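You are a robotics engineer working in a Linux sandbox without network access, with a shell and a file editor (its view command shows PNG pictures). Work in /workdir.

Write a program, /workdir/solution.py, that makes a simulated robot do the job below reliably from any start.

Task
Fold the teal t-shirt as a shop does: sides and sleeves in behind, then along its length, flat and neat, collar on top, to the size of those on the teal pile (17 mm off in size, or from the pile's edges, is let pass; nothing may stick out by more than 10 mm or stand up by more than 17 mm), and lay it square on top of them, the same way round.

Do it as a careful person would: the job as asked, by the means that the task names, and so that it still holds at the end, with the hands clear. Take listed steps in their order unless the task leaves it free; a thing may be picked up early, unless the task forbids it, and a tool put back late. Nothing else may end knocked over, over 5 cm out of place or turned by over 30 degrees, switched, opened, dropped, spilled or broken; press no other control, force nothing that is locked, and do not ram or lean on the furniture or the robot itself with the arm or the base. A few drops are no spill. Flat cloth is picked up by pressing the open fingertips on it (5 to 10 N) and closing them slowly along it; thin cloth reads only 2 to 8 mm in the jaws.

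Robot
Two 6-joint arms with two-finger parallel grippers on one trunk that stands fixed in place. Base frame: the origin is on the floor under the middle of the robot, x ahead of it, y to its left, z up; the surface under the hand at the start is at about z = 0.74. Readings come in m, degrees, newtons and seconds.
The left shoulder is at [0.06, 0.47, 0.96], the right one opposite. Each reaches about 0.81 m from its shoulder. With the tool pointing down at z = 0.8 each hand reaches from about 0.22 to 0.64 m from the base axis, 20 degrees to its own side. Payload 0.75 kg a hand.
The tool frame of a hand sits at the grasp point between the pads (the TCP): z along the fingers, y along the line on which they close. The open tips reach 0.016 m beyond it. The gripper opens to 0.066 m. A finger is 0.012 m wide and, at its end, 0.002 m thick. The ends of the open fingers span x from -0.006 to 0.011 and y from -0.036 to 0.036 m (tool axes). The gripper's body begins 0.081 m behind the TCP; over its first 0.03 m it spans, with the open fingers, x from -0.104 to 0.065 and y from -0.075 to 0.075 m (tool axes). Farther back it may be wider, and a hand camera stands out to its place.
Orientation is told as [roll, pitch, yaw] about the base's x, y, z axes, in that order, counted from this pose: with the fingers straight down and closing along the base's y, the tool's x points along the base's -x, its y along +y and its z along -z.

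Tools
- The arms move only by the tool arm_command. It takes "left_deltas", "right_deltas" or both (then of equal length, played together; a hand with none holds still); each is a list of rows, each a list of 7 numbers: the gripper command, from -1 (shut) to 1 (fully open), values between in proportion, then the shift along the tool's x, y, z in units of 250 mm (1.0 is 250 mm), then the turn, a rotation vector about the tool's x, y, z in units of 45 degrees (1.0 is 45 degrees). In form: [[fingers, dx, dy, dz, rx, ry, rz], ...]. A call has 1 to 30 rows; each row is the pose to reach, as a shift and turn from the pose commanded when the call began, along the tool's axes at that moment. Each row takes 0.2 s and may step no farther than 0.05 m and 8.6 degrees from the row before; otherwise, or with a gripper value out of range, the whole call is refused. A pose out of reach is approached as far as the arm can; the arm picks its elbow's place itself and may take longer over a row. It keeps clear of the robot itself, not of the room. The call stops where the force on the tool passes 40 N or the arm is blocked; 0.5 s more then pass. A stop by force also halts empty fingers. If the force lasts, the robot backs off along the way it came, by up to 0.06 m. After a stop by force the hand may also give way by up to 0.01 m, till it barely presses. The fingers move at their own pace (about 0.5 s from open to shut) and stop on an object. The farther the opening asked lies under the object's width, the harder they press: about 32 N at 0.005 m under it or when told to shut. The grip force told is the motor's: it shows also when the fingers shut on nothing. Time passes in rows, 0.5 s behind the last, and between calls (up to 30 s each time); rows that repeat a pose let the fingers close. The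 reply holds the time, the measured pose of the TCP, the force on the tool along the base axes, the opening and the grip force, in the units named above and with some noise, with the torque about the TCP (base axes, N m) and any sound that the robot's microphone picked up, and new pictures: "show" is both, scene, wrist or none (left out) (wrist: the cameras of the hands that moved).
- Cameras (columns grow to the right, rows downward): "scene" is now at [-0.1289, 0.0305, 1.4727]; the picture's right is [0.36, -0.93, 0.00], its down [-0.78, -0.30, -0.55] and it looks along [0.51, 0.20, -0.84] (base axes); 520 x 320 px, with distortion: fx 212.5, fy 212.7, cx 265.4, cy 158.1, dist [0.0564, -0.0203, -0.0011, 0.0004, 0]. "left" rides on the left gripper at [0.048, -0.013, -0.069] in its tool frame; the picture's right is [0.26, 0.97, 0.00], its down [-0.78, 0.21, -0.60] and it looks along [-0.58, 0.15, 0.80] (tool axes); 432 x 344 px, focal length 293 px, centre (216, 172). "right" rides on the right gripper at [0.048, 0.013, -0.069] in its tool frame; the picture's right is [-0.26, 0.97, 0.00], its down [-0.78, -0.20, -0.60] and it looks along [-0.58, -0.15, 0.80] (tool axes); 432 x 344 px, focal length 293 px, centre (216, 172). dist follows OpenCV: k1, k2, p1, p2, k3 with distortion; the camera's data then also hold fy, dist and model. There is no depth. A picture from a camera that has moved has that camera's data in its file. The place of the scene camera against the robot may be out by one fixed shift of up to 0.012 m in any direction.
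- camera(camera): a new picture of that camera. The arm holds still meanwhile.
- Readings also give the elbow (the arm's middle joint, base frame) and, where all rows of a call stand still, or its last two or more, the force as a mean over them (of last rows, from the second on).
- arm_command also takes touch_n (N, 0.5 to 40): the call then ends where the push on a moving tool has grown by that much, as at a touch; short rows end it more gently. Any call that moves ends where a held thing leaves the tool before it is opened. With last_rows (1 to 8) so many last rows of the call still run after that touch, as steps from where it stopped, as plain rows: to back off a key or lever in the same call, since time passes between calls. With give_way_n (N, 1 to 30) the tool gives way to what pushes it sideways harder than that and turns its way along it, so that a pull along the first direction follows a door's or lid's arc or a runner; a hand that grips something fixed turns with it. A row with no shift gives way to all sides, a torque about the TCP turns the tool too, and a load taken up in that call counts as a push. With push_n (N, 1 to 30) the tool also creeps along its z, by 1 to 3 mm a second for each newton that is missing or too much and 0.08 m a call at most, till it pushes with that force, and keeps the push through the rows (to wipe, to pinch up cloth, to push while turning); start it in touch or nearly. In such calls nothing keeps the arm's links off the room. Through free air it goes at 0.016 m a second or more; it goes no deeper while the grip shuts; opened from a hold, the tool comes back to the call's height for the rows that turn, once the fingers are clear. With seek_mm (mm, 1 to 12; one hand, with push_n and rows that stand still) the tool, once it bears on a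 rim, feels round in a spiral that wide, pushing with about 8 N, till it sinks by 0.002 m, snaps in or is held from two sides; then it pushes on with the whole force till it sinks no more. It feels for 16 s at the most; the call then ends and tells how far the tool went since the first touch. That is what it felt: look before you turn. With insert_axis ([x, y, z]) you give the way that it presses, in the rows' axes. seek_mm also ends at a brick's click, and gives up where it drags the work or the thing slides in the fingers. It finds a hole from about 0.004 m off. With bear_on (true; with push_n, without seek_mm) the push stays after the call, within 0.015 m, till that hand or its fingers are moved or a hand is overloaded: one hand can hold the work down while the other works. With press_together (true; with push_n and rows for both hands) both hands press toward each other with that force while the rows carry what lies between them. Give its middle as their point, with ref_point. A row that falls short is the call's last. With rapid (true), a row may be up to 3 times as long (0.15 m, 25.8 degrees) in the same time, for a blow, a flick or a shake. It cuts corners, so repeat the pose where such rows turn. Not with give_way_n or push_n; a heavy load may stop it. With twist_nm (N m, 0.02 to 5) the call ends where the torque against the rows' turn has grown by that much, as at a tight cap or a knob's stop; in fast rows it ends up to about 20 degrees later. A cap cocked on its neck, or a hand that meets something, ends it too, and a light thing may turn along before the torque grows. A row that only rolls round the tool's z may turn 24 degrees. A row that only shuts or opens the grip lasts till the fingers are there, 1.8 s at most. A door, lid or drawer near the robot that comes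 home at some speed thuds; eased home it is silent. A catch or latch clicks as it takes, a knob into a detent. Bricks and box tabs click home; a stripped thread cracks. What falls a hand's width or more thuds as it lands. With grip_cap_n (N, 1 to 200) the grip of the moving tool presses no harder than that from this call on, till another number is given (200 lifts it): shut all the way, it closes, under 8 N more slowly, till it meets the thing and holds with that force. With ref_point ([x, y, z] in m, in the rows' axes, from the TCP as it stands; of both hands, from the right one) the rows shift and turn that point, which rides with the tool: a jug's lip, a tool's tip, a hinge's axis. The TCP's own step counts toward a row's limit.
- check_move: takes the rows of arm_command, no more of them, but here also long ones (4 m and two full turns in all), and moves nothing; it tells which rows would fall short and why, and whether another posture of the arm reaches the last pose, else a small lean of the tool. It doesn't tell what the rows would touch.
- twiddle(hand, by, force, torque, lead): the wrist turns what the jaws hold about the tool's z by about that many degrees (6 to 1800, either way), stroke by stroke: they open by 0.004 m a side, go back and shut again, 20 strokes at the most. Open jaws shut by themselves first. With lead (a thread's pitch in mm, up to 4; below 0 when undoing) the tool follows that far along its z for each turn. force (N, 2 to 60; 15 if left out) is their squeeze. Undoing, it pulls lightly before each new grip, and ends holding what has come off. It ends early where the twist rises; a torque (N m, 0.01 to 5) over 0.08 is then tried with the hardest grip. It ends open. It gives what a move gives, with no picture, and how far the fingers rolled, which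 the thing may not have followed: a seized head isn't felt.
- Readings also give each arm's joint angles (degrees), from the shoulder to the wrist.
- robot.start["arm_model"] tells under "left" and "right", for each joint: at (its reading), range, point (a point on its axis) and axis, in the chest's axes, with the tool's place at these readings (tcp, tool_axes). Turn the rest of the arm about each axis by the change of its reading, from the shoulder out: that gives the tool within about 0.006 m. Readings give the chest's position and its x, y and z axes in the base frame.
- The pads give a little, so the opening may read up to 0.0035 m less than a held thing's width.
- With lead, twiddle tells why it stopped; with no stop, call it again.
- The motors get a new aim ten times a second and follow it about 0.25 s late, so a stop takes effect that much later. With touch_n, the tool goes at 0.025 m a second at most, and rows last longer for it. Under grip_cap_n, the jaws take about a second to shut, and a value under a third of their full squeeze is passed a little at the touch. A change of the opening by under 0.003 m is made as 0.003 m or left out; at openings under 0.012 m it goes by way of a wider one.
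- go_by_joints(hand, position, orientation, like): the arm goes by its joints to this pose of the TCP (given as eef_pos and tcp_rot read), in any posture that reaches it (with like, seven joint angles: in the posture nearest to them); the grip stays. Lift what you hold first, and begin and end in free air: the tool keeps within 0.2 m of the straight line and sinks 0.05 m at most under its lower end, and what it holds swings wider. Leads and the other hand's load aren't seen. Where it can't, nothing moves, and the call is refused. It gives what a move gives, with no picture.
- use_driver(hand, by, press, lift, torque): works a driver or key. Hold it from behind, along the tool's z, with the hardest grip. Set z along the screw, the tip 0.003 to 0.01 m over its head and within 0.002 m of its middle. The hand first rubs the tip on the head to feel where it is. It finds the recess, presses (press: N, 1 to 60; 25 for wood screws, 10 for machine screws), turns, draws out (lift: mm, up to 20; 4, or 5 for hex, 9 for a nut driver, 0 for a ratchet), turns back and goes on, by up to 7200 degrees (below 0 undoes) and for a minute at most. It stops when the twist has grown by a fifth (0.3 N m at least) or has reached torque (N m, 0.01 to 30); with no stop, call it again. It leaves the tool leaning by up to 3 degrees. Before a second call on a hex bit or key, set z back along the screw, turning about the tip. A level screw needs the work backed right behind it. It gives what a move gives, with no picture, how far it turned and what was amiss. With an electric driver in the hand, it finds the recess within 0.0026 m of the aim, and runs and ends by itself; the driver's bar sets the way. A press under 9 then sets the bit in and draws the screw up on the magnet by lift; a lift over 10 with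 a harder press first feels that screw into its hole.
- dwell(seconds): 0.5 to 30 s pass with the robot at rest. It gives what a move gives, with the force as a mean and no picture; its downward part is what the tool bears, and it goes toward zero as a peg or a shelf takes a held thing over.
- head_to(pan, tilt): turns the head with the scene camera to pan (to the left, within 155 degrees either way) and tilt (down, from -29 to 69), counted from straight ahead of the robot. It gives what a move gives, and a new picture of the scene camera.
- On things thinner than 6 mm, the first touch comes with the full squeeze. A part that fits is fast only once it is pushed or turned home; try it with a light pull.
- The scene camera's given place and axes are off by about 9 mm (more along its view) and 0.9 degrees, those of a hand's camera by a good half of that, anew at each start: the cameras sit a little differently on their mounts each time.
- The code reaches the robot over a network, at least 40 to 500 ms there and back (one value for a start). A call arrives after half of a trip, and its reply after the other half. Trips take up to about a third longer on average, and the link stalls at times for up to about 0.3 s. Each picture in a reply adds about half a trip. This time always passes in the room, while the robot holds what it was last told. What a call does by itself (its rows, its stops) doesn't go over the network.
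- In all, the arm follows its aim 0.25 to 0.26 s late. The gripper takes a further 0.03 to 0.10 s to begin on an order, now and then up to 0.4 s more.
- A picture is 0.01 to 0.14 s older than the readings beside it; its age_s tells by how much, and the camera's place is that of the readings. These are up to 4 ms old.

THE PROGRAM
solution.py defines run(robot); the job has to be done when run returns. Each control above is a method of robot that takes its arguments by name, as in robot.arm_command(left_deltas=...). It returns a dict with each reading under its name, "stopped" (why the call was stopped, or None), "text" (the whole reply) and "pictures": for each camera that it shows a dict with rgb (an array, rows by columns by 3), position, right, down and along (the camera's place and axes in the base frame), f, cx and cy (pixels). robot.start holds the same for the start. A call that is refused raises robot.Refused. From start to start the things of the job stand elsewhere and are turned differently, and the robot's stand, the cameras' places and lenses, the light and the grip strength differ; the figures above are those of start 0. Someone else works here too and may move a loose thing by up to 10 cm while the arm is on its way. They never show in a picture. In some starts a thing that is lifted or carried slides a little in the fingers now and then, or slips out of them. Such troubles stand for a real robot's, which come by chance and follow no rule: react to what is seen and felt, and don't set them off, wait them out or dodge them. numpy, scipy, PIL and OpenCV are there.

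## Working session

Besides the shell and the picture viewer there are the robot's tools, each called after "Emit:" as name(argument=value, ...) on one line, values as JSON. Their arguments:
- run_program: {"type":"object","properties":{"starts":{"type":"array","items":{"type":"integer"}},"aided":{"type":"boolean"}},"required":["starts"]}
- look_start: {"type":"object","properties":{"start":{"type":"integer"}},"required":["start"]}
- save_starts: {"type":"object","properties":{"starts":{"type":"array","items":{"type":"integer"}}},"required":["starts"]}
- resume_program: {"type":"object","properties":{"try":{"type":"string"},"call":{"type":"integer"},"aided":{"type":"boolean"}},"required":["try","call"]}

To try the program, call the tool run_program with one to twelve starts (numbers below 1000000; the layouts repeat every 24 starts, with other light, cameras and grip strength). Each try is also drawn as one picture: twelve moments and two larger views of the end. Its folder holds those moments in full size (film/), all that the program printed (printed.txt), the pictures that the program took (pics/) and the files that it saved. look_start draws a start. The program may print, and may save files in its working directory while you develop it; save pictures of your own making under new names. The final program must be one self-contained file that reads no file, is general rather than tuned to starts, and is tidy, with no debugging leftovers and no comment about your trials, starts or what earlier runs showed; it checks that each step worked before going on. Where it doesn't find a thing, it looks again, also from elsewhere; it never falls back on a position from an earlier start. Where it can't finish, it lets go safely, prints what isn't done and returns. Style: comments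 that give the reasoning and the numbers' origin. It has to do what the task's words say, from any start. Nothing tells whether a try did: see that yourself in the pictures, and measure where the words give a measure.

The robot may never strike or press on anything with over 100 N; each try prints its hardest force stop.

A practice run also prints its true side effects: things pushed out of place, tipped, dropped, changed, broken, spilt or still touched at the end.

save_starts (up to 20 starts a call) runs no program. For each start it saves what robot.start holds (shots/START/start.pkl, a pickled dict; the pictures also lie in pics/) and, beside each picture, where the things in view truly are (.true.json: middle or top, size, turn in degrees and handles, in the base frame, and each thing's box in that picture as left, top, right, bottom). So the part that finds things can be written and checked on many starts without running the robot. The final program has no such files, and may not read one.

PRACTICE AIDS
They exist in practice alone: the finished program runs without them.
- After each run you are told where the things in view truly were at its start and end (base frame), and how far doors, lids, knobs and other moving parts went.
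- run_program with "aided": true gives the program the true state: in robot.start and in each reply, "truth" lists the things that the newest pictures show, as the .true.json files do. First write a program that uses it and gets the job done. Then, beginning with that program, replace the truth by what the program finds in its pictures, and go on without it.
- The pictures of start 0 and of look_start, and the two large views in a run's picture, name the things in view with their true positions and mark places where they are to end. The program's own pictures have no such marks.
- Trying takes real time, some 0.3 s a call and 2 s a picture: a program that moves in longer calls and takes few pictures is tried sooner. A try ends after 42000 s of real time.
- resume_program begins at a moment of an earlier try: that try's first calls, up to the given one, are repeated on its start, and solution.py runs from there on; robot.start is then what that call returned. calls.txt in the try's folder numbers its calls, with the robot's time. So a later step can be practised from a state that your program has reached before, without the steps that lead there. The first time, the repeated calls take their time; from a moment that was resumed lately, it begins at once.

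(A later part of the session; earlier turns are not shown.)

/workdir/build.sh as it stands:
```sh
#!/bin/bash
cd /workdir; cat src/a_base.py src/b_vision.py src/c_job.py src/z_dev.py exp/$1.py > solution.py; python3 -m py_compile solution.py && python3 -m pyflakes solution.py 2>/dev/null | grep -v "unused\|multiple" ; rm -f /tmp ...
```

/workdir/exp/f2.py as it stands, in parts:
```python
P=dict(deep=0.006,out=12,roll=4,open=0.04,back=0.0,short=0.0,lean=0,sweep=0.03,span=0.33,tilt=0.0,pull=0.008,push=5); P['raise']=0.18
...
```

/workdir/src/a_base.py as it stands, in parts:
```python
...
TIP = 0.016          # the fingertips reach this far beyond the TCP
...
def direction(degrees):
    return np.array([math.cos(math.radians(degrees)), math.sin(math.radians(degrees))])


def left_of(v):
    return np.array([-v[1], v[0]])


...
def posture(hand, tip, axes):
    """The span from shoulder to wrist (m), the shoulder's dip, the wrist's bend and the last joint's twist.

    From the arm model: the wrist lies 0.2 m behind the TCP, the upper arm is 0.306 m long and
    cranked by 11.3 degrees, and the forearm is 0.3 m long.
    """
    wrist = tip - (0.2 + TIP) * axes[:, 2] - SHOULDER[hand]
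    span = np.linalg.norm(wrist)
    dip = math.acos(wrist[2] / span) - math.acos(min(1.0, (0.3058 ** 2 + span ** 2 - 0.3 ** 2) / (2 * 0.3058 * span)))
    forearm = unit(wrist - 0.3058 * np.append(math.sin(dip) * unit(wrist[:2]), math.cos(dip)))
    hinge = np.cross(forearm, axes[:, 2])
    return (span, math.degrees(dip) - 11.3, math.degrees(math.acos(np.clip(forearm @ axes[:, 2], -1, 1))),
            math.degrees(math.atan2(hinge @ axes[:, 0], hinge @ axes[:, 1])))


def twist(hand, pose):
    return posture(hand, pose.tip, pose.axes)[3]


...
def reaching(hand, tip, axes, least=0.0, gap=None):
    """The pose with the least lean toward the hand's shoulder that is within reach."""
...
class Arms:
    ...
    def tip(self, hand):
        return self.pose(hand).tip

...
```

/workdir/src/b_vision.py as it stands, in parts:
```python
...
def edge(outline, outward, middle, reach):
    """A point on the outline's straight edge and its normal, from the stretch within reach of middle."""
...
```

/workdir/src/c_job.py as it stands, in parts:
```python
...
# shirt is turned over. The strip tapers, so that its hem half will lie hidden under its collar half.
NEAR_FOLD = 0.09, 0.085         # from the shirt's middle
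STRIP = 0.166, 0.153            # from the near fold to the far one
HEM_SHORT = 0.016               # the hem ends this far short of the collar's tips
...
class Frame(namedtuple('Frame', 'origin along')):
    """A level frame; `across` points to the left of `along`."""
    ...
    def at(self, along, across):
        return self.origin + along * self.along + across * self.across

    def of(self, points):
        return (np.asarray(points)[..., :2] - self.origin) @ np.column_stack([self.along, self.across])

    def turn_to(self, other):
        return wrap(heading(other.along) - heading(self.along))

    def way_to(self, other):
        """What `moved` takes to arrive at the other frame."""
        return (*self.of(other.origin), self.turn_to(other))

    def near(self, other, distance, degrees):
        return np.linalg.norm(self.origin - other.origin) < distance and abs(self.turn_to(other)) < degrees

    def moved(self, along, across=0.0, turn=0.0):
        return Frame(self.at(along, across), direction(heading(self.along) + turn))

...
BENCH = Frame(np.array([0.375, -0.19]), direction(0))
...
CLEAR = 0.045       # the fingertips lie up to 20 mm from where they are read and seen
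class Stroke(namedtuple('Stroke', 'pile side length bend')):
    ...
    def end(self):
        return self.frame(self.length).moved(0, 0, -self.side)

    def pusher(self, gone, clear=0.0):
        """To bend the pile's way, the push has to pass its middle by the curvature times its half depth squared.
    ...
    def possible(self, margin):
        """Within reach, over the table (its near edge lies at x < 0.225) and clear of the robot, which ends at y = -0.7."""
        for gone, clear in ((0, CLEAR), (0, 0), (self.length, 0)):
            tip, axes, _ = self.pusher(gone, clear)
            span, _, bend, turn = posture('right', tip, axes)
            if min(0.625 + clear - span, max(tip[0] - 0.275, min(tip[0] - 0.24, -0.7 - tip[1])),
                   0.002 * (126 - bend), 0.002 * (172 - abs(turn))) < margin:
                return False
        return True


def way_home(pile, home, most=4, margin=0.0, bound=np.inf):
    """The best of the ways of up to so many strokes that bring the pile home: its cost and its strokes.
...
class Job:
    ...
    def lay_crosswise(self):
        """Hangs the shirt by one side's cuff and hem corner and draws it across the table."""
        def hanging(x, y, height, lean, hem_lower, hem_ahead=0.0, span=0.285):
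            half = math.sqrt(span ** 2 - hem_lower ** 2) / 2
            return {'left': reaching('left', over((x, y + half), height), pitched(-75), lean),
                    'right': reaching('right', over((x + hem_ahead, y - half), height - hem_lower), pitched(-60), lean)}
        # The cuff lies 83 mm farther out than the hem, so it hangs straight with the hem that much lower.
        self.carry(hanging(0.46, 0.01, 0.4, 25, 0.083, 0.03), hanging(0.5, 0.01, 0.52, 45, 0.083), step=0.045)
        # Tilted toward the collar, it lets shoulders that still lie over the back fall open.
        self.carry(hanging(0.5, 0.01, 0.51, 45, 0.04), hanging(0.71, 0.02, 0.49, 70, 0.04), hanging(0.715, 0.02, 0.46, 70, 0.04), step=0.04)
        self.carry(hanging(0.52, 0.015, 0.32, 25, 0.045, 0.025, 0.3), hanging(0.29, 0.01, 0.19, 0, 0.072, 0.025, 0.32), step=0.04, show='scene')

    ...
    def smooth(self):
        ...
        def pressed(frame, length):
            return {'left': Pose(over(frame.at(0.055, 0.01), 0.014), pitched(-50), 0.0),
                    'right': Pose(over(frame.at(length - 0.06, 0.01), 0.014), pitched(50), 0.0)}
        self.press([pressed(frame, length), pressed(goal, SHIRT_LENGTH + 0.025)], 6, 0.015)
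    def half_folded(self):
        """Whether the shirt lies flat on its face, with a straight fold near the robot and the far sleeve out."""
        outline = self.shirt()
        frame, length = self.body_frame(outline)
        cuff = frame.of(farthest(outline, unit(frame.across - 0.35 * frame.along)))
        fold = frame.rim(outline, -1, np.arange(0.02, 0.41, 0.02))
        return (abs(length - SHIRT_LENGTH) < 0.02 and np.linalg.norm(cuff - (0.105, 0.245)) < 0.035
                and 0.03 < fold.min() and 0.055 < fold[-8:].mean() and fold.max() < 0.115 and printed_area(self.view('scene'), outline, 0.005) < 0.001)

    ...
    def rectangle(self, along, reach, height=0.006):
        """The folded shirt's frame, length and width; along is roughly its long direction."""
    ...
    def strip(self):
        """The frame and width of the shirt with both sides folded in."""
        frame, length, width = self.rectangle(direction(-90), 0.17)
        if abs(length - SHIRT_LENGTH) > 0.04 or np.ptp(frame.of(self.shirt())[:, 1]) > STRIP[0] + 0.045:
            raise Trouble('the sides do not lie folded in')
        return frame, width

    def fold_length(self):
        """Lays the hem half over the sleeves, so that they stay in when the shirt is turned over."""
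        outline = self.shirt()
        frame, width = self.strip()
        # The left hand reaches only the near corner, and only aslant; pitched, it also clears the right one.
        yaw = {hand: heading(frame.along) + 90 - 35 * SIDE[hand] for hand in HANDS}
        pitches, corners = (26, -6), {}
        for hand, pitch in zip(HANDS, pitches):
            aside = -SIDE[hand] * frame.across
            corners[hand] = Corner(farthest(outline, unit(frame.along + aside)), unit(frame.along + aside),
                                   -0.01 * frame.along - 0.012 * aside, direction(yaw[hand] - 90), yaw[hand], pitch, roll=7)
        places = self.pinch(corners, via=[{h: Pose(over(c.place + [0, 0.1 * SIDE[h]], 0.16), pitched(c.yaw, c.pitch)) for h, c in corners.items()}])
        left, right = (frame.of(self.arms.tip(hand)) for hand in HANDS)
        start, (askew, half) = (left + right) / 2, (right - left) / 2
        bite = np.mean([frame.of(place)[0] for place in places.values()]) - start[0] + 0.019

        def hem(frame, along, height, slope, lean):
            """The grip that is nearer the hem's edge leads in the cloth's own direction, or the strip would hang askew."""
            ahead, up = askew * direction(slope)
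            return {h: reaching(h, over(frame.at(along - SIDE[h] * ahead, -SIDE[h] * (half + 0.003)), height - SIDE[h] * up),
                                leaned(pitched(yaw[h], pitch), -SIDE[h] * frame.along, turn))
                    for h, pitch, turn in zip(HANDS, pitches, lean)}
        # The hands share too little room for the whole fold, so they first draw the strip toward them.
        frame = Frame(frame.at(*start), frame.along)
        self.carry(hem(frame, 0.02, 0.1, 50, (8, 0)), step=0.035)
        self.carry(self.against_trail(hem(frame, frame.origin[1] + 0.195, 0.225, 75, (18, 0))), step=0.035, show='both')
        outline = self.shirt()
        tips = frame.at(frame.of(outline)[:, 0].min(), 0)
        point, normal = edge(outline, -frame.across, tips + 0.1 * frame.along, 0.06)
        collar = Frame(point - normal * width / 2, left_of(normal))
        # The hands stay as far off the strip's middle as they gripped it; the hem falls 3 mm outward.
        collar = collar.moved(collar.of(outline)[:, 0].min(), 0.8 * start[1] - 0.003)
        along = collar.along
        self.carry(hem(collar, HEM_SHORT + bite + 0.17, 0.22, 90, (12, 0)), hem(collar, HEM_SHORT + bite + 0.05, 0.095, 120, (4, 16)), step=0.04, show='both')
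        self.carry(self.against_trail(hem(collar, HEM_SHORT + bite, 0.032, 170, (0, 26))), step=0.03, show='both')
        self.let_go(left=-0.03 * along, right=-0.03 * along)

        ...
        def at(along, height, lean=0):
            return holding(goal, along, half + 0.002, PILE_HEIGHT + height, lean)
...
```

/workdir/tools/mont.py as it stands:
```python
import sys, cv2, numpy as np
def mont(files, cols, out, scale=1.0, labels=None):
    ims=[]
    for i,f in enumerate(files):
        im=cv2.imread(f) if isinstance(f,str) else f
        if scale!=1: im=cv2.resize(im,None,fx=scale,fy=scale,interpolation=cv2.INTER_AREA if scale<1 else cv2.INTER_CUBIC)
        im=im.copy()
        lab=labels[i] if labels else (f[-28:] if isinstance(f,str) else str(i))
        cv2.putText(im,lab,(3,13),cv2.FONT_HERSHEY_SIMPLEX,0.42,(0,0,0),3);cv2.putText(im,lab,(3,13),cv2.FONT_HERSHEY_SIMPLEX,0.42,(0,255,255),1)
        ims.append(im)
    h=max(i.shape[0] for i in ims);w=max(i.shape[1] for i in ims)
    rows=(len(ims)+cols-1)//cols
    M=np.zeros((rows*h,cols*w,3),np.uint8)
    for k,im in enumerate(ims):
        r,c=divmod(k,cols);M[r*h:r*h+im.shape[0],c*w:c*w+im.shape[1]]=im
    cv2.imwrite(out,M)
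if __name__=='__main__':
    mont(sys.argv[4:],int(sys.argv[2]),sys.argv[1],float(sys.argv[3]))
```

```bash
cd /workdir && for d in runs/086_start*; do echo == $d; grep -h "HOME\|PLAN\|SLABS home\|SLABS start" $d/log.txt; done; cat tools/z5.py tools/y7.py
```

```text
== runs/086_start200
HOME F(0.315,-0.501,19.1)
SLABS start [(0.325, -0.515, 20.0), (0.331, -0.522, 21.0), (0.335, -0.512, 18.0)]
PLAN F(0.372,-0.195,4.6) 0.038 [(-90, 0.14, -26, 'F(0.351,-0.333,-21.4)'), (-90, np.float64(0.172), 26, 'F(0.326,-0.503,4.6)')]
PLAN F(0.344,-0.317,-29.6) 0.047 [(-90, np.float64(0.186), 26, 'F(0.291,-0.495,-3.6)')]
PLAN F(0.288,-0.490,-8.8) 0.048 []
PLAN F(0.288,-0.490,-8.7) 0.048 []
== runs/086_start201
HOME F(0.544,-0.596,-29.7)
SLABS start [(0.545, -0.595, -29.0)]
PLAN F(0.377,-0.174,0.0) 0.036 [(-90, 0.24, 26, 'F(0.432,-0.408,26.0)'), (-90, 0.14, -26, 'F(0.463,-0.545,0.0)'), (0, np.float64(0.095), -26, 'F(0.556,-0.566,-26.0)'), (-90, np.float64(0.032), 0, 'F(0.542,-0.595,-26.0)')]
PLAN F(0.432,-0.407,23.7) 0.025 [(-90, np.float64(0.219), -39, 'F(0.449,-0.626,-15.3)'), (0, 0.07, -13, 'F(0.514,-0.652,-28.3)'), (90, np.float64(0.063), 0, 'F(0.544,-0.596,-28.3)')]
PLAN F(0.446,-0.627,-18.8) 0.018 [(90, 0.07, 0, 'F(0.468,-0.561,-18.8)'), (0, np.float64(0.083), -13, 'F(0.543,-0.597,-31.8)')]
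PLAN F(0.471,-0.565,-19.9) 0.014 [(0, np.float64(0.08), -13, 'F(0.542,-0.600,-32.9)')]
PLAN F(0.545,-0.593,-29.0) 0.004 []
SLABS home [(0.548, -0.591, -28.0)]
== runs/086_start202
HOME F(0.398,-0.420,-29.6)
SLABS start [(0.401, -0.422, -29.0), (0.398, -0.426, -28.0), (0.406, -0.424, -31.0)]
PLAN F(0.382,-0.185,1.3) 0.033 [(-90, 0.07, 13, 'F(0.392,-0.255,14.3)'), (-90, 0.07, 0, 'F(0.409,-0.322,14.3)'), (-90, np.float64(0.098), -39, 'F(0.401,-0.421,-24.7)')]
PLAN F(0.388,-0.253,8.9) 0.033 [(-90, 0.07, 0, 'F(0.399,-0.322,8.9)'), (-90, np.float64(0.098), -26, 'F(0.392,-0.420,-17.1)')]
PLAN F(0.395,-0.327,2.5) 0.03 [(-90, np.float64(0.094), -26, 'F(0.378,-0.419,-23.5)')]
PLAN F(0.371,-0.415,-28.8) 0.027 []
SLABS home [(0.376, -0.416, -29.0), (0.374, -0.421, -27.0), (0.381, -0.419, -29.0)]
== runs/086_start203
HOME F(0.354,-0.387,8.2)
SLABS start [(0.354, -0.384, 8.0), (0.36, -0.385, 9.0), (0.365, -0.379, 6.0)]
PLAN F(0.376,-0.193,2.7) 0.027 [(-90, 0.07, -13, 'F(0.371,-0.263,-10.3)'), (-90, np.float64(0.125), 13, 'F(0.363,-0.388,2.7)')]
PLAN F(0.370,-0.259,-10.0) 0.018 [(-90, np.float64(0.129), 13, 'F(0.362,-0.388,3.0)')]
PLAN F(0.358,-0.401,0.0) 0.018 []
SLABS home [(0.358, -0.399, 0.0), (0.365, -0.405, 1.0), (0.368, -0.4, 0.0)]
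== runs/086_start204
HOME F(0.480,-0.469,-11.0)
SLABS start [(0.481, -0.469, -12.0), (0.483, -0.483, -11.0), (0.489, -0.476, -13.0)]
PLAN F(0.376,-0.199,-7.9) 0.047 [(-90, 0.14, 39, 'F(0.404,-0.337,31.1)'), (-90, np.float64(0.153), -26, 'F(0.452,-0.482,5.1)'), (0, np.float64(0.031), 0, 'F(0.483,-0.479,5.1)')]
PLAN F(0.403,-0.338,30.7) 0.035 [(0, 0.05, 13, 'F(0.443,-0.308,43.7)'), (-90, 0.07, -26, 'F(0.479,-0.368,17.7)'), (-90, np.float64(0.101), -26, 'F(0.487,-0.469,-8.3)')]
PLAN F(0.434,-0.308,44.5) 0.024 [(-90, 0.07, -26, 'F(0.471,-0.367,18.5)'), (-90, np.float64(0.102), -26, 'F(0.481,-0.469,-7.5)')]
PLAN F(0.468,-0.370,18.3) 0.014 [(-90, np.float64(0.1), -26, 'F(0.478,-0.470,-7.7)')]
PLAN F(0.477,-0.472,-8.1) 0.006 []
SLABS home [(0.478, -0.475, -10.0), (0.48, -0.487, -8.0), (0.483, -0.48, -10.0)]
== runs/086_start205
HOME F(0.421,-0.450,-25.5)
SLABS start [(0.417, -0.444, -26.0), (0.416, -0.448, -25.0), (0.423, -0.444, -28.0)]
PLAN F(0.383,-0.184,0.9) 0.037 [(-90, 0.07, 26, 'F(0.400,-0.252,26.9)'), (-90, 0.07, -13, 'F(0.425,-0.318,13.9)'), (-90, np.float64(0.132), -39, 'F(0.412,-0.449,-25.1)')]
PLAN F(0.404,-0.250,29.5) 0.022 [(-90, 0.07, -13, 'F(0.432,-0.314,16.5)'), (-90, np.float64(0.136), -39, 'F(0.425,-0.450,-22.5)')]
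PLAN F(0.440,-0.327,17.4) 0.025 [(-90, np.float64(0.124), -39, 'F(0.436,-0.451,-21.6)')]
PLAN F(0.431,-0.462,-27.2) 0.016 []
SLABS home [(0.429, -0.454, -28.0), (0.427, -0.457, -27.0), (0.434, -0.454, -29.0)]
== runs/086_start206
HOME F(0.478,-0.500,-29.8)
SLABS start [(0.475, -0.495, -30.0), (0.473, -0.499, -29.0), (0.48, -0.497, -31.0)]
PLAN F(0.377,-0.179,4.4) 0.04 [(-90, 0.14, 39, 'F(0.434,-0.307,43.4)'), (-90, 0.14, -39, 'F(0.491,-0.435,4.4)'), (-90, np.float64(0.066), -26, 'F(0.481,-0.500,-21.6)')]
PLAN F(0.436,-0.312,43.7) 0.035 [(-90, 0.07, -26, 'F(0.472,-0.372,17.7)'), (-90, np.float64(0.128), -39, 'F(0.468,-0.500,-21.3)')]
PLAN F(0.474,-0.372,16.0) 0.025 [(-90, np.float64(0.128), -39, 'F(0.466,-0.500,-23.0)')]
PLAN F(0.471,-0.506,-24.8) 0.011 []
SLABS home [(0.468, -0.503, -25.0), (0.468, -0.511, -25.0), (0.474, -0.508, -27.0)]
== runs/086_start207
HOME F(0.579,-0.625,-21.8)
SLABS start []
PLAN F(0.579,-0.626,-22.1) 0.001 []
SLABS home []
== runs/086_start208
HOME F(0.461,-0.549,-32.6)
SLABS start [(0.46, -0.545, -32.0), (0.457, -0.549, -31.0), (0.465, -0.547, -34.0)]
PLAN F(0.380,-0.181,5.4) 0.037 [(-90, 0.14, 39, 'F(0.439,-0.308,44.4)'), (-90, 0.14, -39, 'F(0.498,-0.435,5.4)'), (-90, np.float64(0.12), -39, 'F(0.469,-0.551,-33.6)')]
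PLAN F(0.440,-0.301,43.8) 0.024 [(-90, 0.14, -39, 'F(0.498,-0.428,4.8)'), (-90, np.float64(0.126), -39, 'F(0.466,-0.550,-34.2)')]
PLAN F(0.507,-0.432,6.2) 0.028 [(-90, np.float64(0.126), -39, 'F(0.478,-0.554,-32.8)')]
PLAN F(0.482,-0.558,-30.6) 0.024 []
SLABS home [(0.482, -0.556, -33.0), (0.479, -0.561, -32.0), (0.485, -0.56, -34.0)]
== runs/086_start209
HOME F(0.506,-0.577,5.5)
SLABS start [(0.503, -0.567, 6.0), (0.51, -0.569, 7.0), (0.515, -0.564, 4.0)]
PLAN F(0.372,-0.193,2.8) 0.028 [(-90, 0.07, 0, 'F(0.375,-0.263,2.8)'), (-90, 0.14, 39, 'F(0.428,-0.392,41.8)'), (-90, np.float64(0.2), -39, 'F(0.505,-0.578,2.8)')]
PLAN F(0.375,-0.259,0.2) 0.027 [(-90, 0.24, 39, 'F(0.456,-0.485,39.2)'), (-90, np.float64(0.105), -26, 'F(0.502,-0.579,13.2)')]
PLAN F(0.460,-0.492,33.5) 0.022 [(-90, np.float64(0.097), -26, 'F(0.494,-0.583,7.5)')]
PLAN F(0.493,-0.582,3.9) 0.014 []
SLABS home [(0.49, -0.571, 5.0), (0.498, -0.57, 7.0), (0.503, -0.565, 7.0)]
== runs/086_start210
HOME F(0.426,-0.534,0.3)
SLABS start [(0.42, -0.523, 0.0), (0.425, -0.529, 1.0), (0.429, -0.525, -2.0)]
PLAN F(0.373,-0.189,2.5) 0.018 [(-90, 0.14, 13, 'F(0.395,-0.327,15.5)'), (-90, np.float64(0.209), -13, 'F(0.428,-0.533,2.5)')]
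PLAN F(0.397,-0.331,11.9) 0.017 [(-90, 0.07, 0, 'F(0.411,-0.399,11.9)'), (-90, np.float64(0.135), -13, 'F(0.424,-0.534,-1.1)')]
PLAN F(0.412,-0.412,9.1) 0.018 [(-90, np.float64(0.123), -13, 'F(0.417,-0.534,-3.9)')]
PLAN F(0.416,-0.546,-6.6) 0.019 []
SLABS home [(0.41, -0.539, -8.0), (0.414, -0.549, -6.0), (0.419, -0.544, -7.0)]
== runs/086_start211
HOME F(0.433,-0.399,17.7)
SLABS start [(0.428, -0.391, 17.0), (0.434, -0.396, 18.0), (0.438, -0.386, 16.0)]
PLAN F(0.371,-0.196,4.3) 0.022 [(-90, 0.07, 13, 'F(0.384,-0.265,17.3)'), (-90, np.float64(0.143), 0, 'F(0.427,-0.401,17.3)')]
PLAN F(0.391,-0.267,18.2) 0.008 [(-90, np.float64(0.138), 0, 'F(0.434,-0.398,18.2)')]
PLAN F(0.450,-0.412,17.1) 0.021 []
SLABS home [(0.445, -0.403, 18.0), (0.452, -0.411, 20.0), (0.455, -0.403, 19.0)]
exec(open('tools/y2.py').read().split("if __name__")[0])
import re
mm=lambda v:np.round(1000*np.asarray(v)).astype(int)
ims=[];labs=[]
for run in sys.argv[1].split(','):
  for s,L in logs(run,list(map(int,sys.argv[2].split(','))) if len(sys.argv)>2 else None):
    corr=pickle.load(open(f'/workdir/runs/{run}_start{s}/state.pkl','rb'))[0]
    downs=[i for i,(t,r,_) in enumerate(L) if 'look_down' in t and 'right' in (r.get('pictures') or {})]
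    def lastk(p): 
        k=[i for i,(t,r,_) in enumerate(L) if re.search(p,t)]; return k[-1] if k else None
    def after(p):
        k=lastk(p); k=[i for i in downs if k and i>k]; return k[0] if k else None
    if after('turn_onto_pile') is None: continue
    for name,i,h,cam in (('strip',lastk('fold_far_side'),0.01,'scene'),('fold',lastk('fold_length'),0.015,'scene'),('stage',after(r'(^|\.)stage\.'),0.015,'right'),('laid',after('turn_onto_pile'),0.075,'right')):
        if i is None or (name=='stage' and 'from_above' in L[i][0]): continue
        V=View(L[i][1]['pictures'][cam],corr[cam]); T=true_shirt(L[i][1]); c=np.array(T['corners'])[:,:2]; m=c.mean(0)
        up=unit(np.array(T['neck'][:2])-m); g=Frame(m,up)
        o=np.concatenate([o for o in V.patches(grid_round(m,0.27,0.001),h) if (np.abs(g.of(o.mean(0)))<(0.12,0.09)).all()])
        if name=='strip': g=g.moved(0.1)
        (l,ln),(r_,rn)=(edge(o,k*g.across,g.origin,0.08) for k in (1,-1)); g=Frame((l+r_)/2,-left_of(unit(ln-rn)))
        g=g.moved(g.of(o)[:,0].max()); pl=-np.arange(0.04,0.39 if name=='strip' else 0.23,0.03)
        a,b=g.rim(o,1,pl),g.rim(o,-1,pl)
        if name!='laid': a,b=b,a
        oc=np.array(T['own_corners']); sg=(1 if name=='laid' else -1); q=Frame(np.array(T['neck'][:2]),g.along).of(oc)*(1,sg)
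        print(s,f'{name:5s}','len',round(1000*np.ptp(g.of(o)[:,0])),'W',mm(a+b)[:7],'hems',mm(q[:2]).tolist(),'cuffs',mm(q[2:]).tolist())
        u,v=np.meshgrid(np.arange(0.02,-0.27,-0.0012),np.arange(0.125,-0.125,-0.0012)*sg,indexing='ij'); G=g.origin+u[...,None]*g.along+v[...,None]*g.across
        im=np.ascontiguousarray(np.clip(V.colours(G,h)*1.3,0,255).astype(np.uint8)[...,::-1]); cv2.rectangle(im,(25,17),(183,208),(0,255,255),1); ims.append(im); labs.append(f'{s} {name} {round(1000*(T["top_z"]-(0.802 if name=="laid" else 0.74)))}')
mont(ims,min(8,len(ims)),'/tmp/a.png',1.0,labs)
exec(open('tools/y2.py').read().split("if __name__")[0])
mm=lambda v:np.round(1000*np.asarray(v)).astype(int)
ims=[];labs=[]
def draw(W,g,h,lab):
    u,v=np.meshgrid(np.arange(0.15,-0.15,-0.0008),np.arange(0.13,-0.13,-0.0008),indexing='ij'); G=g.origin+u[...,None]*g.along+v[...,None]*g.across
    im=np.ascontiguousarray(np.clip(W.colours(G,h)*1.2,0,255).astype(np.uint8)[...,::-1])
    for m,c in ((0,(0,255,255)),(0.01,(0,0,255))):
        cv2.rectangle(im,(round((0.13-0.0945-m)/0.0008),round((0.15-0.1145-m)/0.0008)),(round((0.13+0.0945+m)/0.0008),round((0.15+0.1145+m)/0.0008)),c,1)
    ims.append(im); labs.append(lab)
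mode=sys.argv[2] if len(sys.argv)>2 else 'last'
for run in sys.argv[1].split(','):
  for s,L in logs(run,list(map(int,sys.argv[3].split(','))) if len(sys.argv)>3 else None):
    corr=pickle.load(open(f'/workdir/runs/{run}_start{s}/state.pkl','rb'))[0]
    downs=[i for i,(t,r,_) in enumerate(L) if 'from_above' in t and 'right' in (r.get('pictures') or {})]
    g=None
    for n,i in enumerate(downs):
        V=View(L[i][1]['pictures']['right'],corr['right']); h=PILE_HEIGHT+(0.013 if n else 0)
        F=[x for x in folded_shirts(V,grid_round(BENCH.origin,0.2,0.001),h) if x[0].near(BENCH,0.1,25)]
        if not F: print(run,s,i,'NONE'); continue
        if g is None: g=F[0][0]
        o=F[0][1]; q=g.of(o); pl=np.arange(-0.1,0.101,0.025); T=true_shirt(L[i][1])
        print(run,s,i,'top',T and mm(T['top_z']-0.802),'size',mm(np.ptp(q,axis=0)),'mid',mm((q.min(0)+q.max(0))/2),'over',mm(np.max(np.abs(q)-(0.1145,0.0945))),'print',np.round(np.array(g.way_to(F[0][0]))*(1000,1000,1)),'L',mm(g.rim(o,1,pl)-0.0945),'R',mm(g.rim(o,-1,pl)-0.0945))
        if mode=='all' or (mode=='laid' and n) or i==downs[-1] or (mode=='ends' and n==1) or (mode=='pile' and n==0): draw(V,g,h,f'{run} {s}.{i}')
mont(ims,min(6,len(ims)),'/tmp/a.png',1.0,labs)
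```

```bash
cd /workdir && python3 tools/y4.py 086 && cp /tmp/a.png /tmp/half086.png && python3 tools/z5.py 086
```

```text
086 200 34 False len 444 cuff [137 219] near [58 66 72 74 76 78 82 77 79 79] far [ 76 102 126 148 168 178] tipacross 48
086 200 47 False len 429 cuff [107 221] near [79 84 89 92 91 90 72 48 20  0] far [ 15  96 115 149 169 198] tipacross -23
086 200 60 True len 454 cuff [ 90 233] near [ 0 70 72 73 73 73 71 71 67 66] far [ 66  98 135 169 190 208] tipacross 33
086 201 29 True len 447 cuff [110 249] near [69 75 77 78 80 80 82 69 73 74] far [ 81 105 125 148 170 190] tipacross 51
086 202 29 True len 445 cuff [132 234] near [51 69 87 93 93 93 94 92 89 87] far [ 75  95 121 143 161 174] tipacross 56
086 203 29 True len 442 cuff [104 251] near [63 71 77 79 79 79 79 77 80 78] far [ 87 111 131 151 179 193] tipacross 57
086 204 29 True len 440 cuff [120 244] near [51 61 67 67 69 69 75 69 76 80] far [ 87 105 125 145 167 183] tipacross 67
086 205 29 True len 441 cuff [122 247] near [56 62 65 67 71 73 76 71 71 76] far [ 84 112 135 161 175 191] tipacross 18
086 206 39 True len 451 cuff [108 232] near [ 0 59 69 73 79 83 85 69 78 81] far [ 77  97 121 151 169 183] tipacross 50
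086 207 29 False len 434 cuff [116 241] near [64 70 73 75 77 78 76 59 38 23] far [ 72  88 111 129 150 171] tipacross -45
086 207 42 False len 431 cuff [126 243] near [51 65 73 77 79 81 82 79 82 82] far [ 85 111 133 155 175 189] tipacross 21
086 207 76 False len 432 cuff [112 189] near [62 81 89 91 92 92 92 90 87 79] far [ 70  93 111 130 146 163] tipacross 38
086 207 89 False len 379 cuff [113 227] near [36 44 50 54 58 62 49 54 57  0] far [ 32  44  74 128 148 166] tipacross 14
086 207 112 False len 435 cuff [131 221] near [51 68 84 88 88 87 84 73 75 72] far [ 96 116 136 159 171 181] tipacross 60
086 208 29 True len 442 cuff [118 245] near [68 77 77 77 77 77 77 74 79 77] far [ 80 107 127 147 169 185] tipacross -41
086 209 29 True len 442 cuff [104 248] near [61 75 79 79 79 79 81 74 78 72] far [ 83 105 131 157 179 195] tipacross 52
086 210 29 True len 443 cuff [118 245] near [71 81 83 83 81 81 74 59 57 52] far [ 81 105 125 149 173 189] tipacross -47
086 211 29 True len 439 cuff [108 245] near [64 70 75 75 77 77 77 75 78 79] far [ 86 106 129 153 173 191] tipacross 19
200 strip len 439 W [170 170 172 173 169 166 164] hems [[-384, 47], [-424, 20]] cuffs [[-110, 54], [-77, -8]]
200 fold  len 217 W [180 177 186 186 186 187  99] hems [[2, 54], [24, -12]] cuffs [[-111, 49], [-76, -10]]
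200 stage len 224 W [173 180 187 190 189 186 164] hems [[4, 54], [25, -12]] cuffs [[-112, 42], [-77, -13]]
200 laid  len 235 W [181 191 192 193 187 179 179] hems [[-33, 75], [-29, -25]] cuffs [[-117, 55], [-69, -5]]
201 strip len 442 W [167 172 172 168 164 162 164] hems [[-417, -1], [-401, -44]] cuffs [[-69, 62], [-98, -62]]
201 fold  len 217 W [167 173 178 179 179 181  79] hems [[14, 14], [3, -24]] cuffs [[-70, 60], [-92, -63]]
201 stage len 217 W [173 171 174 176 174 170  99] hems [[18, 16], [2, -23]] cuffs [[-65, 64], [-95, -58]]
201 laid  len 221 W [182 180 177 171 169 167 145] hems [[11, 52], [-29, -43]] cuffs [[-50, 60], [-83, -57]]
202 strip len 430 W [170 172 171 170 169 173 173] hems [[-414, -9], [-391, -30]] cuffs [[-72, 19], [-123, -51]]
202 fold  len 216 W [178 178 180 183 185 186  76] hems [[15, 2], [10, -28]] cuffs [[-70, 22], [-110, -51]]
202 stage len 216 W [171 169 170 174 177 180  72] hems [[17, 3], [11, -27]] cuffs [[-69, 21], [-110, -54]]
202 laid  len 222 W [186 187 183 177 172 170 153] hems [[2, 25], [-21, -64]] cuffs [[-62, 28], [-104, -53]]
203 strip len 434 W [176 175 172 169 166 166 165] hems [[-416, 13], [-409, -8]] cuffs [[-86, 56], [-83, -66]]
203 fold  len 221 W [182 178 179 182 179 183 122] hems [[7, 19], [4, -12]] cuffs [[-87, 53], [-75, -69]]
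203 stage len 216 W [175 178 177 181 181 178  27] hems [[10, 20], [3, -14]] cuffs [[-81, 62], [-82, -62]]
203 laid  len 233 W [209 211 203 194 184 178 165] hems [[-8, 90], [-20, -67]] cuffs [[-67, 61], [-60, -41]]
204 strip len 430 W [167 172 169 165 161 167 168] hems [[-410, -8], [-408, -34]] cuffs [[-67, 49], [-86, -70]]
204 fold  len 212 W [167 176 185 186 186 183   0] hems [[6, 0], [-21, -70]] cuffs [[-67, 50], [-75, -72]]
204 stage len 220 W [178 178 177 182 185 181 166] hems [[9, 2], [-29, -71]] cuffs [[-63, 52], [-81, -68]]
204 laid  len 227 W [203 200 197 192 187 185 172] hems [[1, 75], [-42, -89]] cuffs [[-55, 44], [-73, -57]]
205 strip len 432 W [169 177 178 179 175 174 173] hems [[-415, 25], [-402, -12]] cuffs [[-76, 65], [-113, -27]]
205 fold  len 216 W [166 182 184 190 192 193  85] hems [[-4, 34], [-12, -22]] cuffs [[-78, 67], [-103, -31]]
205 stage len 219 W [182 184 188 191 191 189 170] hems [[2, 37], [-15, -23]] cuffs [[-74, 71], [-105, -24]]
205 laid  len 229 W [193 203 197 190 186 183 179] hems [[-14, 80], [-17, -66]] cuffs [[-64, 66], [-98, -28]]
206 strip len 437 W [154 163 165 165 162 164 169] hems [[-405, -16], [-404, -57]] cuffs [[-98, 22], [-115, -60]]
206 fold  len 215 W [164 172 178 183 184 180  46] hems [[-8, -4], [-25, -34]] cuffs [[-99, 18], [-106, -61]]
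206 stage len 219 W [178 177 175 180 185 183 159] hems [[-7, -1], [-27, -34]] cuffs [[-99, 21], [-109, -58]]
206 laid  len 235 W [176 178 175 174 170 169 165] hems [[-33, 17], [-23, -58]] cuffs [[-81, 24], [-92, -65]]
208 strip len 437 W [165 165 166 166 164 165 165] hems [[-411, -15], [-412, -38]] cuffs [[-88, 51], [-100, -70]]
208 fold  len 216 W [173 173 173 178 179 179  79] hems [[-6, -1], [-4, -29]] cuffs [[-90, 51], [-96, -72]]
208 stage len 213 W [166 168 170 176 177 174   0] hems [[-3, 1], [-5, -29]] cuffs [[-87, 55], [-100, -67]]
208 laid  len 229 W [185 189 187 178 173 168 165] hems [[-28, 30], [-34, -79]] cuffs [[-73, 44], [-94, -64]]
209 strip len 431 W [170 173 172 170 167 166 166] hems [[-413, 7], [-407, -18]] cuffs [[-103, 44], [-91, -64]]
209 fold  len 214 W [177 176 182 188 185 185   0] hems [[0, 8], [-1, -18]] cuffs [[-105, 39], [-80, -67]]
209 stage len 212 W [178 176 176 178 181 179   0] hems [[2, 9], [-2, -20]] cuffs [[-103, 41], [-84, -65]]
209 laid  len 226 W [190 200 192 187 181 178 166] hems [[-7, 55], [-31, -63]] cuffs [[-79, 38], [-77, -56]]
210 strip len 444 W [181 180 180 176 171 171 173] hems [[-430, 38], [-392, -23]] cuffs [[-75, 46], [-114, -37]]
210 fold  len 223 W [186 186 196 199 196 194 169] hems [[24, 57], [2, -38]] cuffs [[-76, 45], [-112, -39]]
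210 stage len 229 W [191 198 198 199 198 193 182] hems [[29, 61], [3, -39]] cuffs [[-75, 43], [-112, -39]]
210 laid  len 221 W [224 214 209 205 199 190 172] hems [[-14, 103], [-3, -96]] cuffs [[-42, 47], [-106, -37]]
211 strip len 431 W [166 168 166 164 163 164 165] hems [[-416, 14], [-413, -17]] cuffs [[-78, 70], [-91, -64]]
211 fold  len 220 W [180 177 183 185 186 185 104] hems [[-3, 25], [4, -29]] cuffs [[-78, 69], [-87, -66]]
211 stage len 232 W [190 189 192 193 192 189 182] hems [[3, 26], [1, -29]] cuffs [[-69, 76], [-94, -57]]
211 laid  len 243 W [184 202 203 194 185 182 179] hems [[-19, 29], [-29, -64]] cuffs [[-67, 57], [-75, -65]]
```

```bash
cd /workdir && python3 - <<'EOF'
import re
p='src/c_job.py'; s=open(p).read()
def rep(a,b):
    global s
    assert s.count(a)==1,(s.count(a),a)
    s=s.replace(a,b)
rep("NEAR_FOLD = 0.09, 0.085 ","NEAR_FOLD = 0.093, 0.08 ")
rep("STRIP = 0.166, 0.153 ","STRIP = 0.169, 0.14  ")
rep("""hanging(0.71, 0.02, 0.49, 70, 0.04), hanging(0.715, 0.02, 0.46, 70, 0.04), step=0.04)""",
    """hanging(0.695, 0.02, 0.505, 70, 0.04), hanging(0.7, 0.02, 0.46, 70, 0.04), step=0.042)""")
rep("""hanging(0.52, 0.015, 0.32, 25, 0.045, 0.025, 0.3), hanging(0.29, 0.01, 0.19,""","""hanging(0.507, 0.015, 0.32, 25, 0.045, 0.025, 0.3), hanging(0.28, 0.01, 0.19,""")
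rep("frame.at(0.055, 0.01), 0.014)","frame.at(0.035, 0.06), 0.014)")
rep("frame.at(length - 0.06, 0.01), 0.014)","frame.at(length - 0.06, 0.03), 0.014)")
rep("(0.105, 0.245)) < 0.035","(0.11, 0.245)) < 0.045")
rep("pitches, corners = (26, -6), {}","pitches, corners = (29, -10), {}")
rep("-0.01 * frame.along - 0.012 * aside","-0.01 * frame.along - 0.01 * aside")
rep("""        frame, width = self.strip()
        # The left hand reaches""","""        frame = self.strip()

        def near_edge(outline, strip=frame):
            \"\"\"The frame of the strip's near edge at the sleeves, and the strip's own frame level with it.\"\"\"
            level_with_it = strip.moved(strip.of(outline)[:, 0].min() + 0.1)
            point, normal = edge(outline, -strip.across, level_with_it.origin, 0.06)
            return Frame(point, left_of(normal)), level_with_it
        edge_to_middle = Frame.way_to(*near_edge(outline))
        # The left hand reaches""")
rep("""        tips = frame.at(frame.of(outline)[:, 0].min(), 0)
        point, normal = edge(outline, -frame.across, tips + 0.1 * frame.along, 0.06)
        collar = Frame(point - normal * width / 2, left_of(normal))
""","""        collar = near_edge(outline)[0].moved(*edge_to_middle)
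""")
rep('''        """The frame and width of the shirt with both sides folded in."""
        frame, length, width = self.rectangle(direction(-90), 0.17)''','''        """The frame of the shirt with both sides folded in."""
        frame, length, _ = self.rectangle(direction(-90), 0.17)''')
rep("""        return frame, width

    def fold_length""","""        return frame

    def fold_length""")
rep("""            if min(0.625 + clear - span, max(tip[0] - 0.275, min(tip[0] - 0.24, -0.7 - tip[1])),
""","""            wrist = tip - (0.2 + TIP) * axes[:, 2]
            if min(0.625 + clear - span, tip[0] - 0.245, max(wrist[0] - 0.21, -0.7 - tip[1]),
""")
open(p,'w').write(s)
EOF
cat tools/dry.py | head -60; cat tools/core.py; python3 tools/dry8.py
```

```text
# dry run of the later steps with made-up perception; flags joint limits and hand-hand clearance
import sys; sys.path.insert(0,'tools')
exec(open('tools/core.py').read())
import inspect,re,os
exec(re.match(r'P=.*',open(f'exp/{sys.argv[1]}.py').read()).group(0))
say=lambda *a:None; tell=say; short=str
if len(sys.argv)>2:
  for s,L in logs('043',[0]):
    for t,r,c in L[-3:]+L[5:7]:
        for h in HANDS: p=pose_of(r,h); print(np.round(posture(h,p.tip,p.axes),2),r[h+'_joint angles'])
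def cloud(p):
    pts=[(x,y,z) for x in (-0.104,-0.05,0,0.065) for y in (-0.075,0,0.075) for z in (-0.081,-0.111) if not (abs(y)>0 and x<-0.06)]+[(0.065,0,-0.056)]+[(0,0,z) for z in (-0.15,-0.2)]
    return p.tip-TIP*p.axes[:,2]+np.array(pts)@p.axes.T
def inside(q,p):
    l=(q-(p.tip-TIP*p.axes[:,2]))@p.axes
    e=np.maximum(np.array([-0.05,-0.075,-0.2])-l,l-np.array([0.065,0.075,-0.081])); return (np.linalg.norm(np.maximum(e,0),axis=1)+np.minimum(e.max(1),0)).min()
class Mock:
    def __init__(s):
        s.start=dict(pickle.load(open('shots/0/start.pkl','rb'))); s.r=dict(s.start); s.worst={}
    def arm_command(s,show=None,**kw):
        f=inspect.currentframe().f_back; rows=f.f_locals['rows']; first,last=f.f_locals['first'],f.f_locals['last']; names=[]
        while f.f_back: names.append(f.f_code.co_name); f=f.f_back
        tag='.'.join(n for n in names[::-1] if n not in('move','go'))
        w=s.worst.setdefault(tag,dict(slack=1,j7=0,bend=180,gap=1,near=1,low=1))
        now={h:pose_of(s.r,h) for h in HANDS}
        for i in range(first+1,last+1):
            for h in rows:
                p=rows[h][i]; now[h]=p; sp,d,b,t=posture(h,p.tip,p.axes)
                w['slack']=min(w['slack'],slack(h,p.tip,p.axes)); w['j7']=max(w['j7'],abs(t)); w['bend']=min(w['bend'],b)
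                w['near']=min(w['near'],np.linalg.norm((p.tip-SHOULDER[h])[:2])); w['low']=min(w['low'],cloud(p)[:,2].min()-TABLE)
            g=min(inside(cloud(now['left']),now['right']),inside(cloud(now['right']),now['left'])); w['gap']=min(w['gap'],g)
            if os.environ.get('V') and re.search(os.environ['V'],tag) and s.v and i%2==0: print(tag[-14:],*[f"{h[0]} {np.round(now[h].tip,3)} z{np.round(now[h].axes[:2,2],2)} {np.round(posture(h,now[h].tip,now[h].axes)[2:])}" for h in HANDS],round(g,3))
        for h in rows:
            p=rows[h][last]; s.r[h+'_eef_pos']=p.tip-TIP*p.axes[:,2]; s.r[h+'_tcp_rot']=Rotation.from_matrix(p.axes@np.diag([-1.,1,-1])).as_euler('xyz',degrees=True)
            s.r[h+'_finger_gap']=max(p.gap,0.003)
        s.r.update(stopped=None,text=''); return dict(s.r)
def poly(f,pts):
    pts=np.array([f.at(*p) for p in pts]); return np.concatenate([np.linspace(a,b,int(np.linalg.norm(a-b)/0.002)+1) for a,b in zip(pts,np.roll(pts,-1,0))])
def go(home,psi,dy=0):
    j=Job(M); j.pile=j.home=home; j.stand_back(); j.corner_close_up=lambda h,c:c.place
    f=Frame(np.array([0.335,0.13+dy]),direction(psi))
    out=[poly(f,[(0,0.05),(0.03,0.16),(0.095,0.245),(0.17,0.2),(0.15,0.1625),(0.44,0.1625),(0.44,-0.095),(0.02,-0.095),(0,-0.05)])]
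    j.shirt=lambda *a:out[0]
    st={'pile':home,'pkg':None}
    def slide(way,height,*a,**k):
        st['pile' if height>0.05 else 'pkg']=way[-1]; return Job.slide(j,way,height,*a,**k)
    j.slide=slide
    def folded(height,near=None):
        if height<0.03: return Frame(st['pkg'].at(0.015,0),st['pkg'].along)
        fr=inspect.currentframe().f_back.f_back
        if 'end' in fr.f_locals and fr.f_code.co_name=='shove': st['pile']=fr.f_locals['end']
        return st['pile']
    j.folded=folded
    j.make_room(); j.fold_far_side()
    out[0]=poly(f,[(0,0.05),(0.02,0.09),(0.44,0.075),(0.44,-0.095),(0.02,-0.095),(0,-0.05)])
    carry=j.carry
    def c2(*a,**k):
        carry(*a,**k); out[0]=poly(f,[(0.05,0.09),(0.24-P['back'],0.075),(0.24-P['back'],-0.095),(0.05,-0.095)])
    j.carry=c2; st['pkg']=j.fold_length(); j.carry=carry
    j.stage(st['pkg'].origin); j.fetch_pile(); j.tow_onto_pile()
import glob,pickle,numpy as np,cv2,sys
sys.path.insert(0,'/workdir/tools')
from mont import mont
for f in sorted(glob.glob('/workdir/src/[a-y]_*.py')): exec(compile(open(f).read(),f,'exec'))
def logs(run,starts=None):
    for d in sorted(glob.glob(f'/workdir/runs/{run}_start*'),key=lambda d:int(d.split('start')[-1])):
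        s=int(d.split('start')[-1])
        if starts and s not in starts: continue
        try: yield s,pickle.load(open(d+'/log.pkl','rb'))
        except FileNotFoundError: pass
def things(r):
    t = r.get('truth'); return (t['things'] if isinstance(t, dict) else t) or []
def true_shirt(r):
    t = [x for x in things(r) if x['name'] == 'teal t-shirt']; return t[0] if t else None
def true_pile(L):
    for _,r,_ in L:
        for x in things(r):
            if x['name'].startswith('folded') and x['centre'][2]>0.785: return x
def pose_of(r,h):
    R=tool_axes(r[h+'_tcp_rot']); return Pose(np.array(r[h+'_eef_pos'])+TIP*R[:,2],R)
np.set_printoptions(precision=4,suppress=True,linewidth=200)
[ 0.36 -0.42] True [ 0.36 -0.34] True [ 0.37 -0.26] True [ 0.38 -0.18] True [ 0.38 -0.19] True 
[ 0.54 -0.53] True [ 0.51 -0.46] True [ 0.47 -0.39] True [ 0.44 -0.31] True [ 0.4  -0.24] True [ 0.37 -0.18] True [ 0.38 -0.19] True 
[ 0.55 -0.56] True [ 0.51 -0.48] True [ 0.48 -0.41] True [ 0.44 -0.34] True [ 0.41 -0.27] True [ 0.38 -0.19] True [ 0.38 -0.19] True 
[ 0.34 -0.52] True [ 0.35 -0.44] True [ 0.36 -0.36] True [ 0.36 -0.28] True [ 0.37 -0.2 ] True [ 0.38 -0.19] True 
[ 0.35 -0.32] True [ 0.36 -0.24] True [ 0.38 -0.18] True [ 0.38 -0.19] True 
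[ 0.45 -0.42] True [ 0.43 -0.34] True [ 0.4  -0.27] True [ 0.38 -0.19] True [ 0.38 -0.19] True 
stand_back                                         {'slack': 0.031, 'j7': 125.287, 'bend': 60.377, 'gap': 0.177, 'near': 0.241, 'low': 0.214}
                                                   {'slack': 0.034, 'j7': 33.425, 'bend': 50.764, 'gap': 0.132, 'near': 0.249, 'low': 0.222}
lay_crosswise.carry                                {'slack': 0.005, 'j7': 112.913, 'bend': 32.851, 'gap': 0.121, 'near': 0.375, 'low': 0.19}
smooth.press                                       {'slack': 0.015, 'j7': 29.179, 'bend': 43.89, 'gap': 0.174, 'near': 0.26, 'low': 0.086}
smooth.press.stand_back                            {'slack': 0.018, 'j7': 29.179, 'bend': 48.266, 'gap': 0.2, 'near': 0.241, 'low': 0.116}
fold_far_side.pinch                                {'slack': 0.002, 'j7': 123.207, 'bend': 62.933, 'gap': 0.197, 'near': 0.26, 'low': 0.081}
fold_far_side.carry                                {'slack': 0.004, 'j7': 162.748, 'bend': 22.818, 'gap': 0.151, 'near': 0.284, 'low': 0.082}
fold_far_side.let_go.stand_back                    {'slack': 0.031, 'j7': 165.46, 'bend': 22.757, 'gap': 0.151, 'near': 0.212, 'low': 0.083}
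fold_length.pinch                                  {'slack': 0.008, 'j7': 60.067, 'bend': 40.992, 'gap': 0.024, 'near': 0.247, 'low': 0.042}
fold_length.c2.carry                               {'slack': 0.005, 'j7': 76.009, 'bend': 20.145, 'gap': 0.013, 'near': 0.459, 'low': 0.063}
fold_length.let_go.stand_back                      {'slack': 0.005, 'j7': 80.415, 'bend': 17.577, 'gap': 0.014, 'near': 0.241, 'low': 0.064}
stage.slide.slide.press                            {'slack': 0.017, 'j7': 111.267, 'bend': 17.318, 'gap': 0.01, 'near': 0.248, 'low': 0.078}
stage.slide.slide.press.stand_back                 {'slack': 0.02, 'j7': 77.749, 'bend': 22.737, 'gap': 0.052, 'near': 0.241, 'low': 0.111}
fetch_pile.slide.slide.press                       {'slack': 0.004, 'j7': 98.757, 'bend': 23.769, 'gap': 0.021, 'near': 0.245, 'low': 0.116}
fetch_pile.slide.slide.press.stand_back            {'slack': 0.004, 'j7': 75.938, 'bend': 30.703, 'gap': 0.044, 'near': 0.241, 'low': 0.16}
fetch_pile.true_up.push.press                      {'slack': 0.004, 'j7': 172.899, 'bend': 26.23, 'gap': 0.319, 'near': 0.213, 'low': 0.054}
fetch_pile.true_up.push.press.stand_back           {'slack': 0.005, 'j7': 172.768, 'bend': 29.914, 'gap': 0.319, 'near': 0.213, 'low': 0.069}
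look_down                                          {'slack': 0.041, 'j7': 132.368, 'bend': 67.392, 'gap': 0.48, 'near': 0.246, 'low': 0.352}
turn_onto_pile.pinch                               {'slack': 0.009, 'j7': 152.121, 'bend': 58.216, 'gap': 0.06, 'near': 0.253, 'low': 0.08}
turn_onto_pile.carry                               {'slack': 0.005, 'j7': 156.775, 'bend': 21.122, 'gap': 0.049, 'near': 0.315, 'low': 0.114}
turn_onto_pile.let_go.stand_back                   {'slack': 0.016, 'j7': 159.13, 'bend': 21.172, 'gap': 0.049, 'near': 0.239, 'low': 0.149}
pat                                                {'slack': 0.028, 'j7': 55.128, 'bend': 44.038, 'gap': 0.474, 'near': 0.262, 'low': 0.142}
pat.stand_back                                     {'slack': 0.04, 'j7': 51.797, 'bend': 60.718, 'gap': 0.501, 'near': 0.241, 'low': 0.228}
return_pile.push.press                             {'slack': 0.004, 'j7': 176.537, 'bend': 1.823, 'gap': 0.331, 'near': 0.21, 'low': 0.054}
return_pile.push.press.stand_back                  {'slack': 0.005, 'j7': 164.212, 'bend': 3.76, 'gap': 0.331, 'near': 0.211, 'low': 0.062}
```

```bash
cd /workdir && cat > tools/mc.py <<'EOF'
exec(open('tools/core.py').read())
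import time
from multiprocessing import Pool
homes=[(0.315,-0.501,19),(0.31,-0.45,30),(0.31,-0.6,30),(0.31,-0.5,-30),(0.31,-0.65,0),(0.33,-0.39,30),(0.33,-0.39,-30),(0.354,-0.387,8),(0.357,-0.589,-27),(0.396,-0.652,13),(0.398,-0.42,-30),(0.425,-0.649,-23),(0.474,-0.402,33),(0.55,-0.4,-30),(0.58,-0.625,-22),(0.58,-0.62,30),(0.58,-0.45,0)]
def sim(a):
    h,seed=a; rng=np.random.default_rng(seed); home=Frame(np.array(h[:2]),direction(h[2]))
    pile=BENCH.moved(*rng.normal(0,0.007,2),rng.normal(1,4)); n=0; j7=0; t=time.time()
    for _ in range(9):
        st=way_home(pile,home)[1]
        if not st or pile.near(home,0.025,15): break
        s=st[0]; n+=1
        for g,c in ((0,CLEAR),(0,0),(s.length,0)):
            p=s.pusher(g,c); p=reaching('right',p.tip,p.axes); j7=max(j7,abs(twist('right',p)))
        e=rng.normal(-2 if s.side==-90 else 0,3.5)
        pile=s._replace(bend=s.bend+e/s.length,length=s.length+rng.normal(0,0.008)).end().moved(*rng.normal(0,0.005,2))
    return np.linalg.norm(pile.origin-home.origin),abs(pile.turn_to(home)),n,j7,time.time()-t
N=int(sys.argv[1]) if len(sys.argv)>1 else 8
with Pool(2) as P:
  for h in homes:
    R=np.array(P.map(sim,[(h,k) for k in range(N)]))
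    print(h,'dist',np.round(1000*np.sort(R[:,0])[[N//2,-2,-1]]),'turn',np.round(np.sort(R[:,1])[[N//2,-2,-1]]),'n',R[:,2].mean(),R[:,2].max(),'j7',round(R[:,3].max()),'t',round(R[:,4].max(),1),flush=True)
EOF
timeout 550 python3 tools/mc.py 10
```

```text
(0.315, -0.501, 19) dist [13. 17. 19.] turn [ 9. 11. 14.] n 3.0 5.0 j7 168 t 2.5
(0.31, -0.45, 30) dist [13. 27. 30.] turn [ 8. 17. 23.] n 3.9 5.0 j7 169 t 2.8
(0.31, -0.6, 30) dist [14. 21. 36.] turn [12. 22. 23.] n 3.5 6.0 j7 166 t 4.6
(0.31, -0.5, -30) dist [13. 19. 22.] turn [ 2.  8. 10.] n 2.3 3.0 j7 160 t 1.1
(0.31, -0.65, 0) dist [10. 14. 18.] turn [ 7. 10. 14.] n 2.6 3.0 j7 166 t 1.4
(0.33, -0.39, 30) dist [10. 19. 21.] turn [ 5. 10. 13.] n 3.9 5.0 j7 169 t 1.4
(0.33, -0.39, -30) dist [14. 16. 28.] turn [ 6. 10. 11.] n 1.4 5.0 j7 162 t 0.3
(0.354, -0.387, 8) dist [ 8. 19. 20.] turn [ 3.  9. 11.] n 1.9 2.0 j7 169 t 0.4
(0.357, -0.589, -27) dist [11. 16. 16.] turn [ 6.  9. 10.] n 2.7 3.0 j7 160 t 1.5
(0.396, -0.652, 13) dist [ 8. 19. 20.] turn [ 6. 10. 14.] n 2.5 3.0 j7 159 t 1.2
(0.398, -0.42, -30) dist [15. 20. 29.] turn [13. 14. 15.] n 2.3 3.0 j7 160 t 0.9
(0.425, -0.649, -23) dist [11. 17. 25.] turn [ 5.  6. 10.] n 3.2 5.0 j7 160 t 3.0
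(0.474, -0.402, 33) dist [15. 20. 22.] turn [ 4.  9. 11.] n 2.0 3.0 j7 160 t 1.6
(0.55, -0.4, -30) dist [11. 22. 22.] turn [ 4. 11. 13.] n 3.5 4.0 j7 160 t 14.0
(0.58, -0.625, -22) dist [ 7. 16. 22.] turn [4. 6. 9.] n 4.8 6.0 j7 160 t 19.4
(0.58, -0.62, 30) dist [12. 19. 24.] turn [ 6.  9. 10.] n 2.8 4.0 j7 160 t 3.8
(0.58, -0.45, 0) dist [10. 12. 14.] turn [ 6. 10. 11.] n 3.1 4.0 j7 160 t 8.1
```

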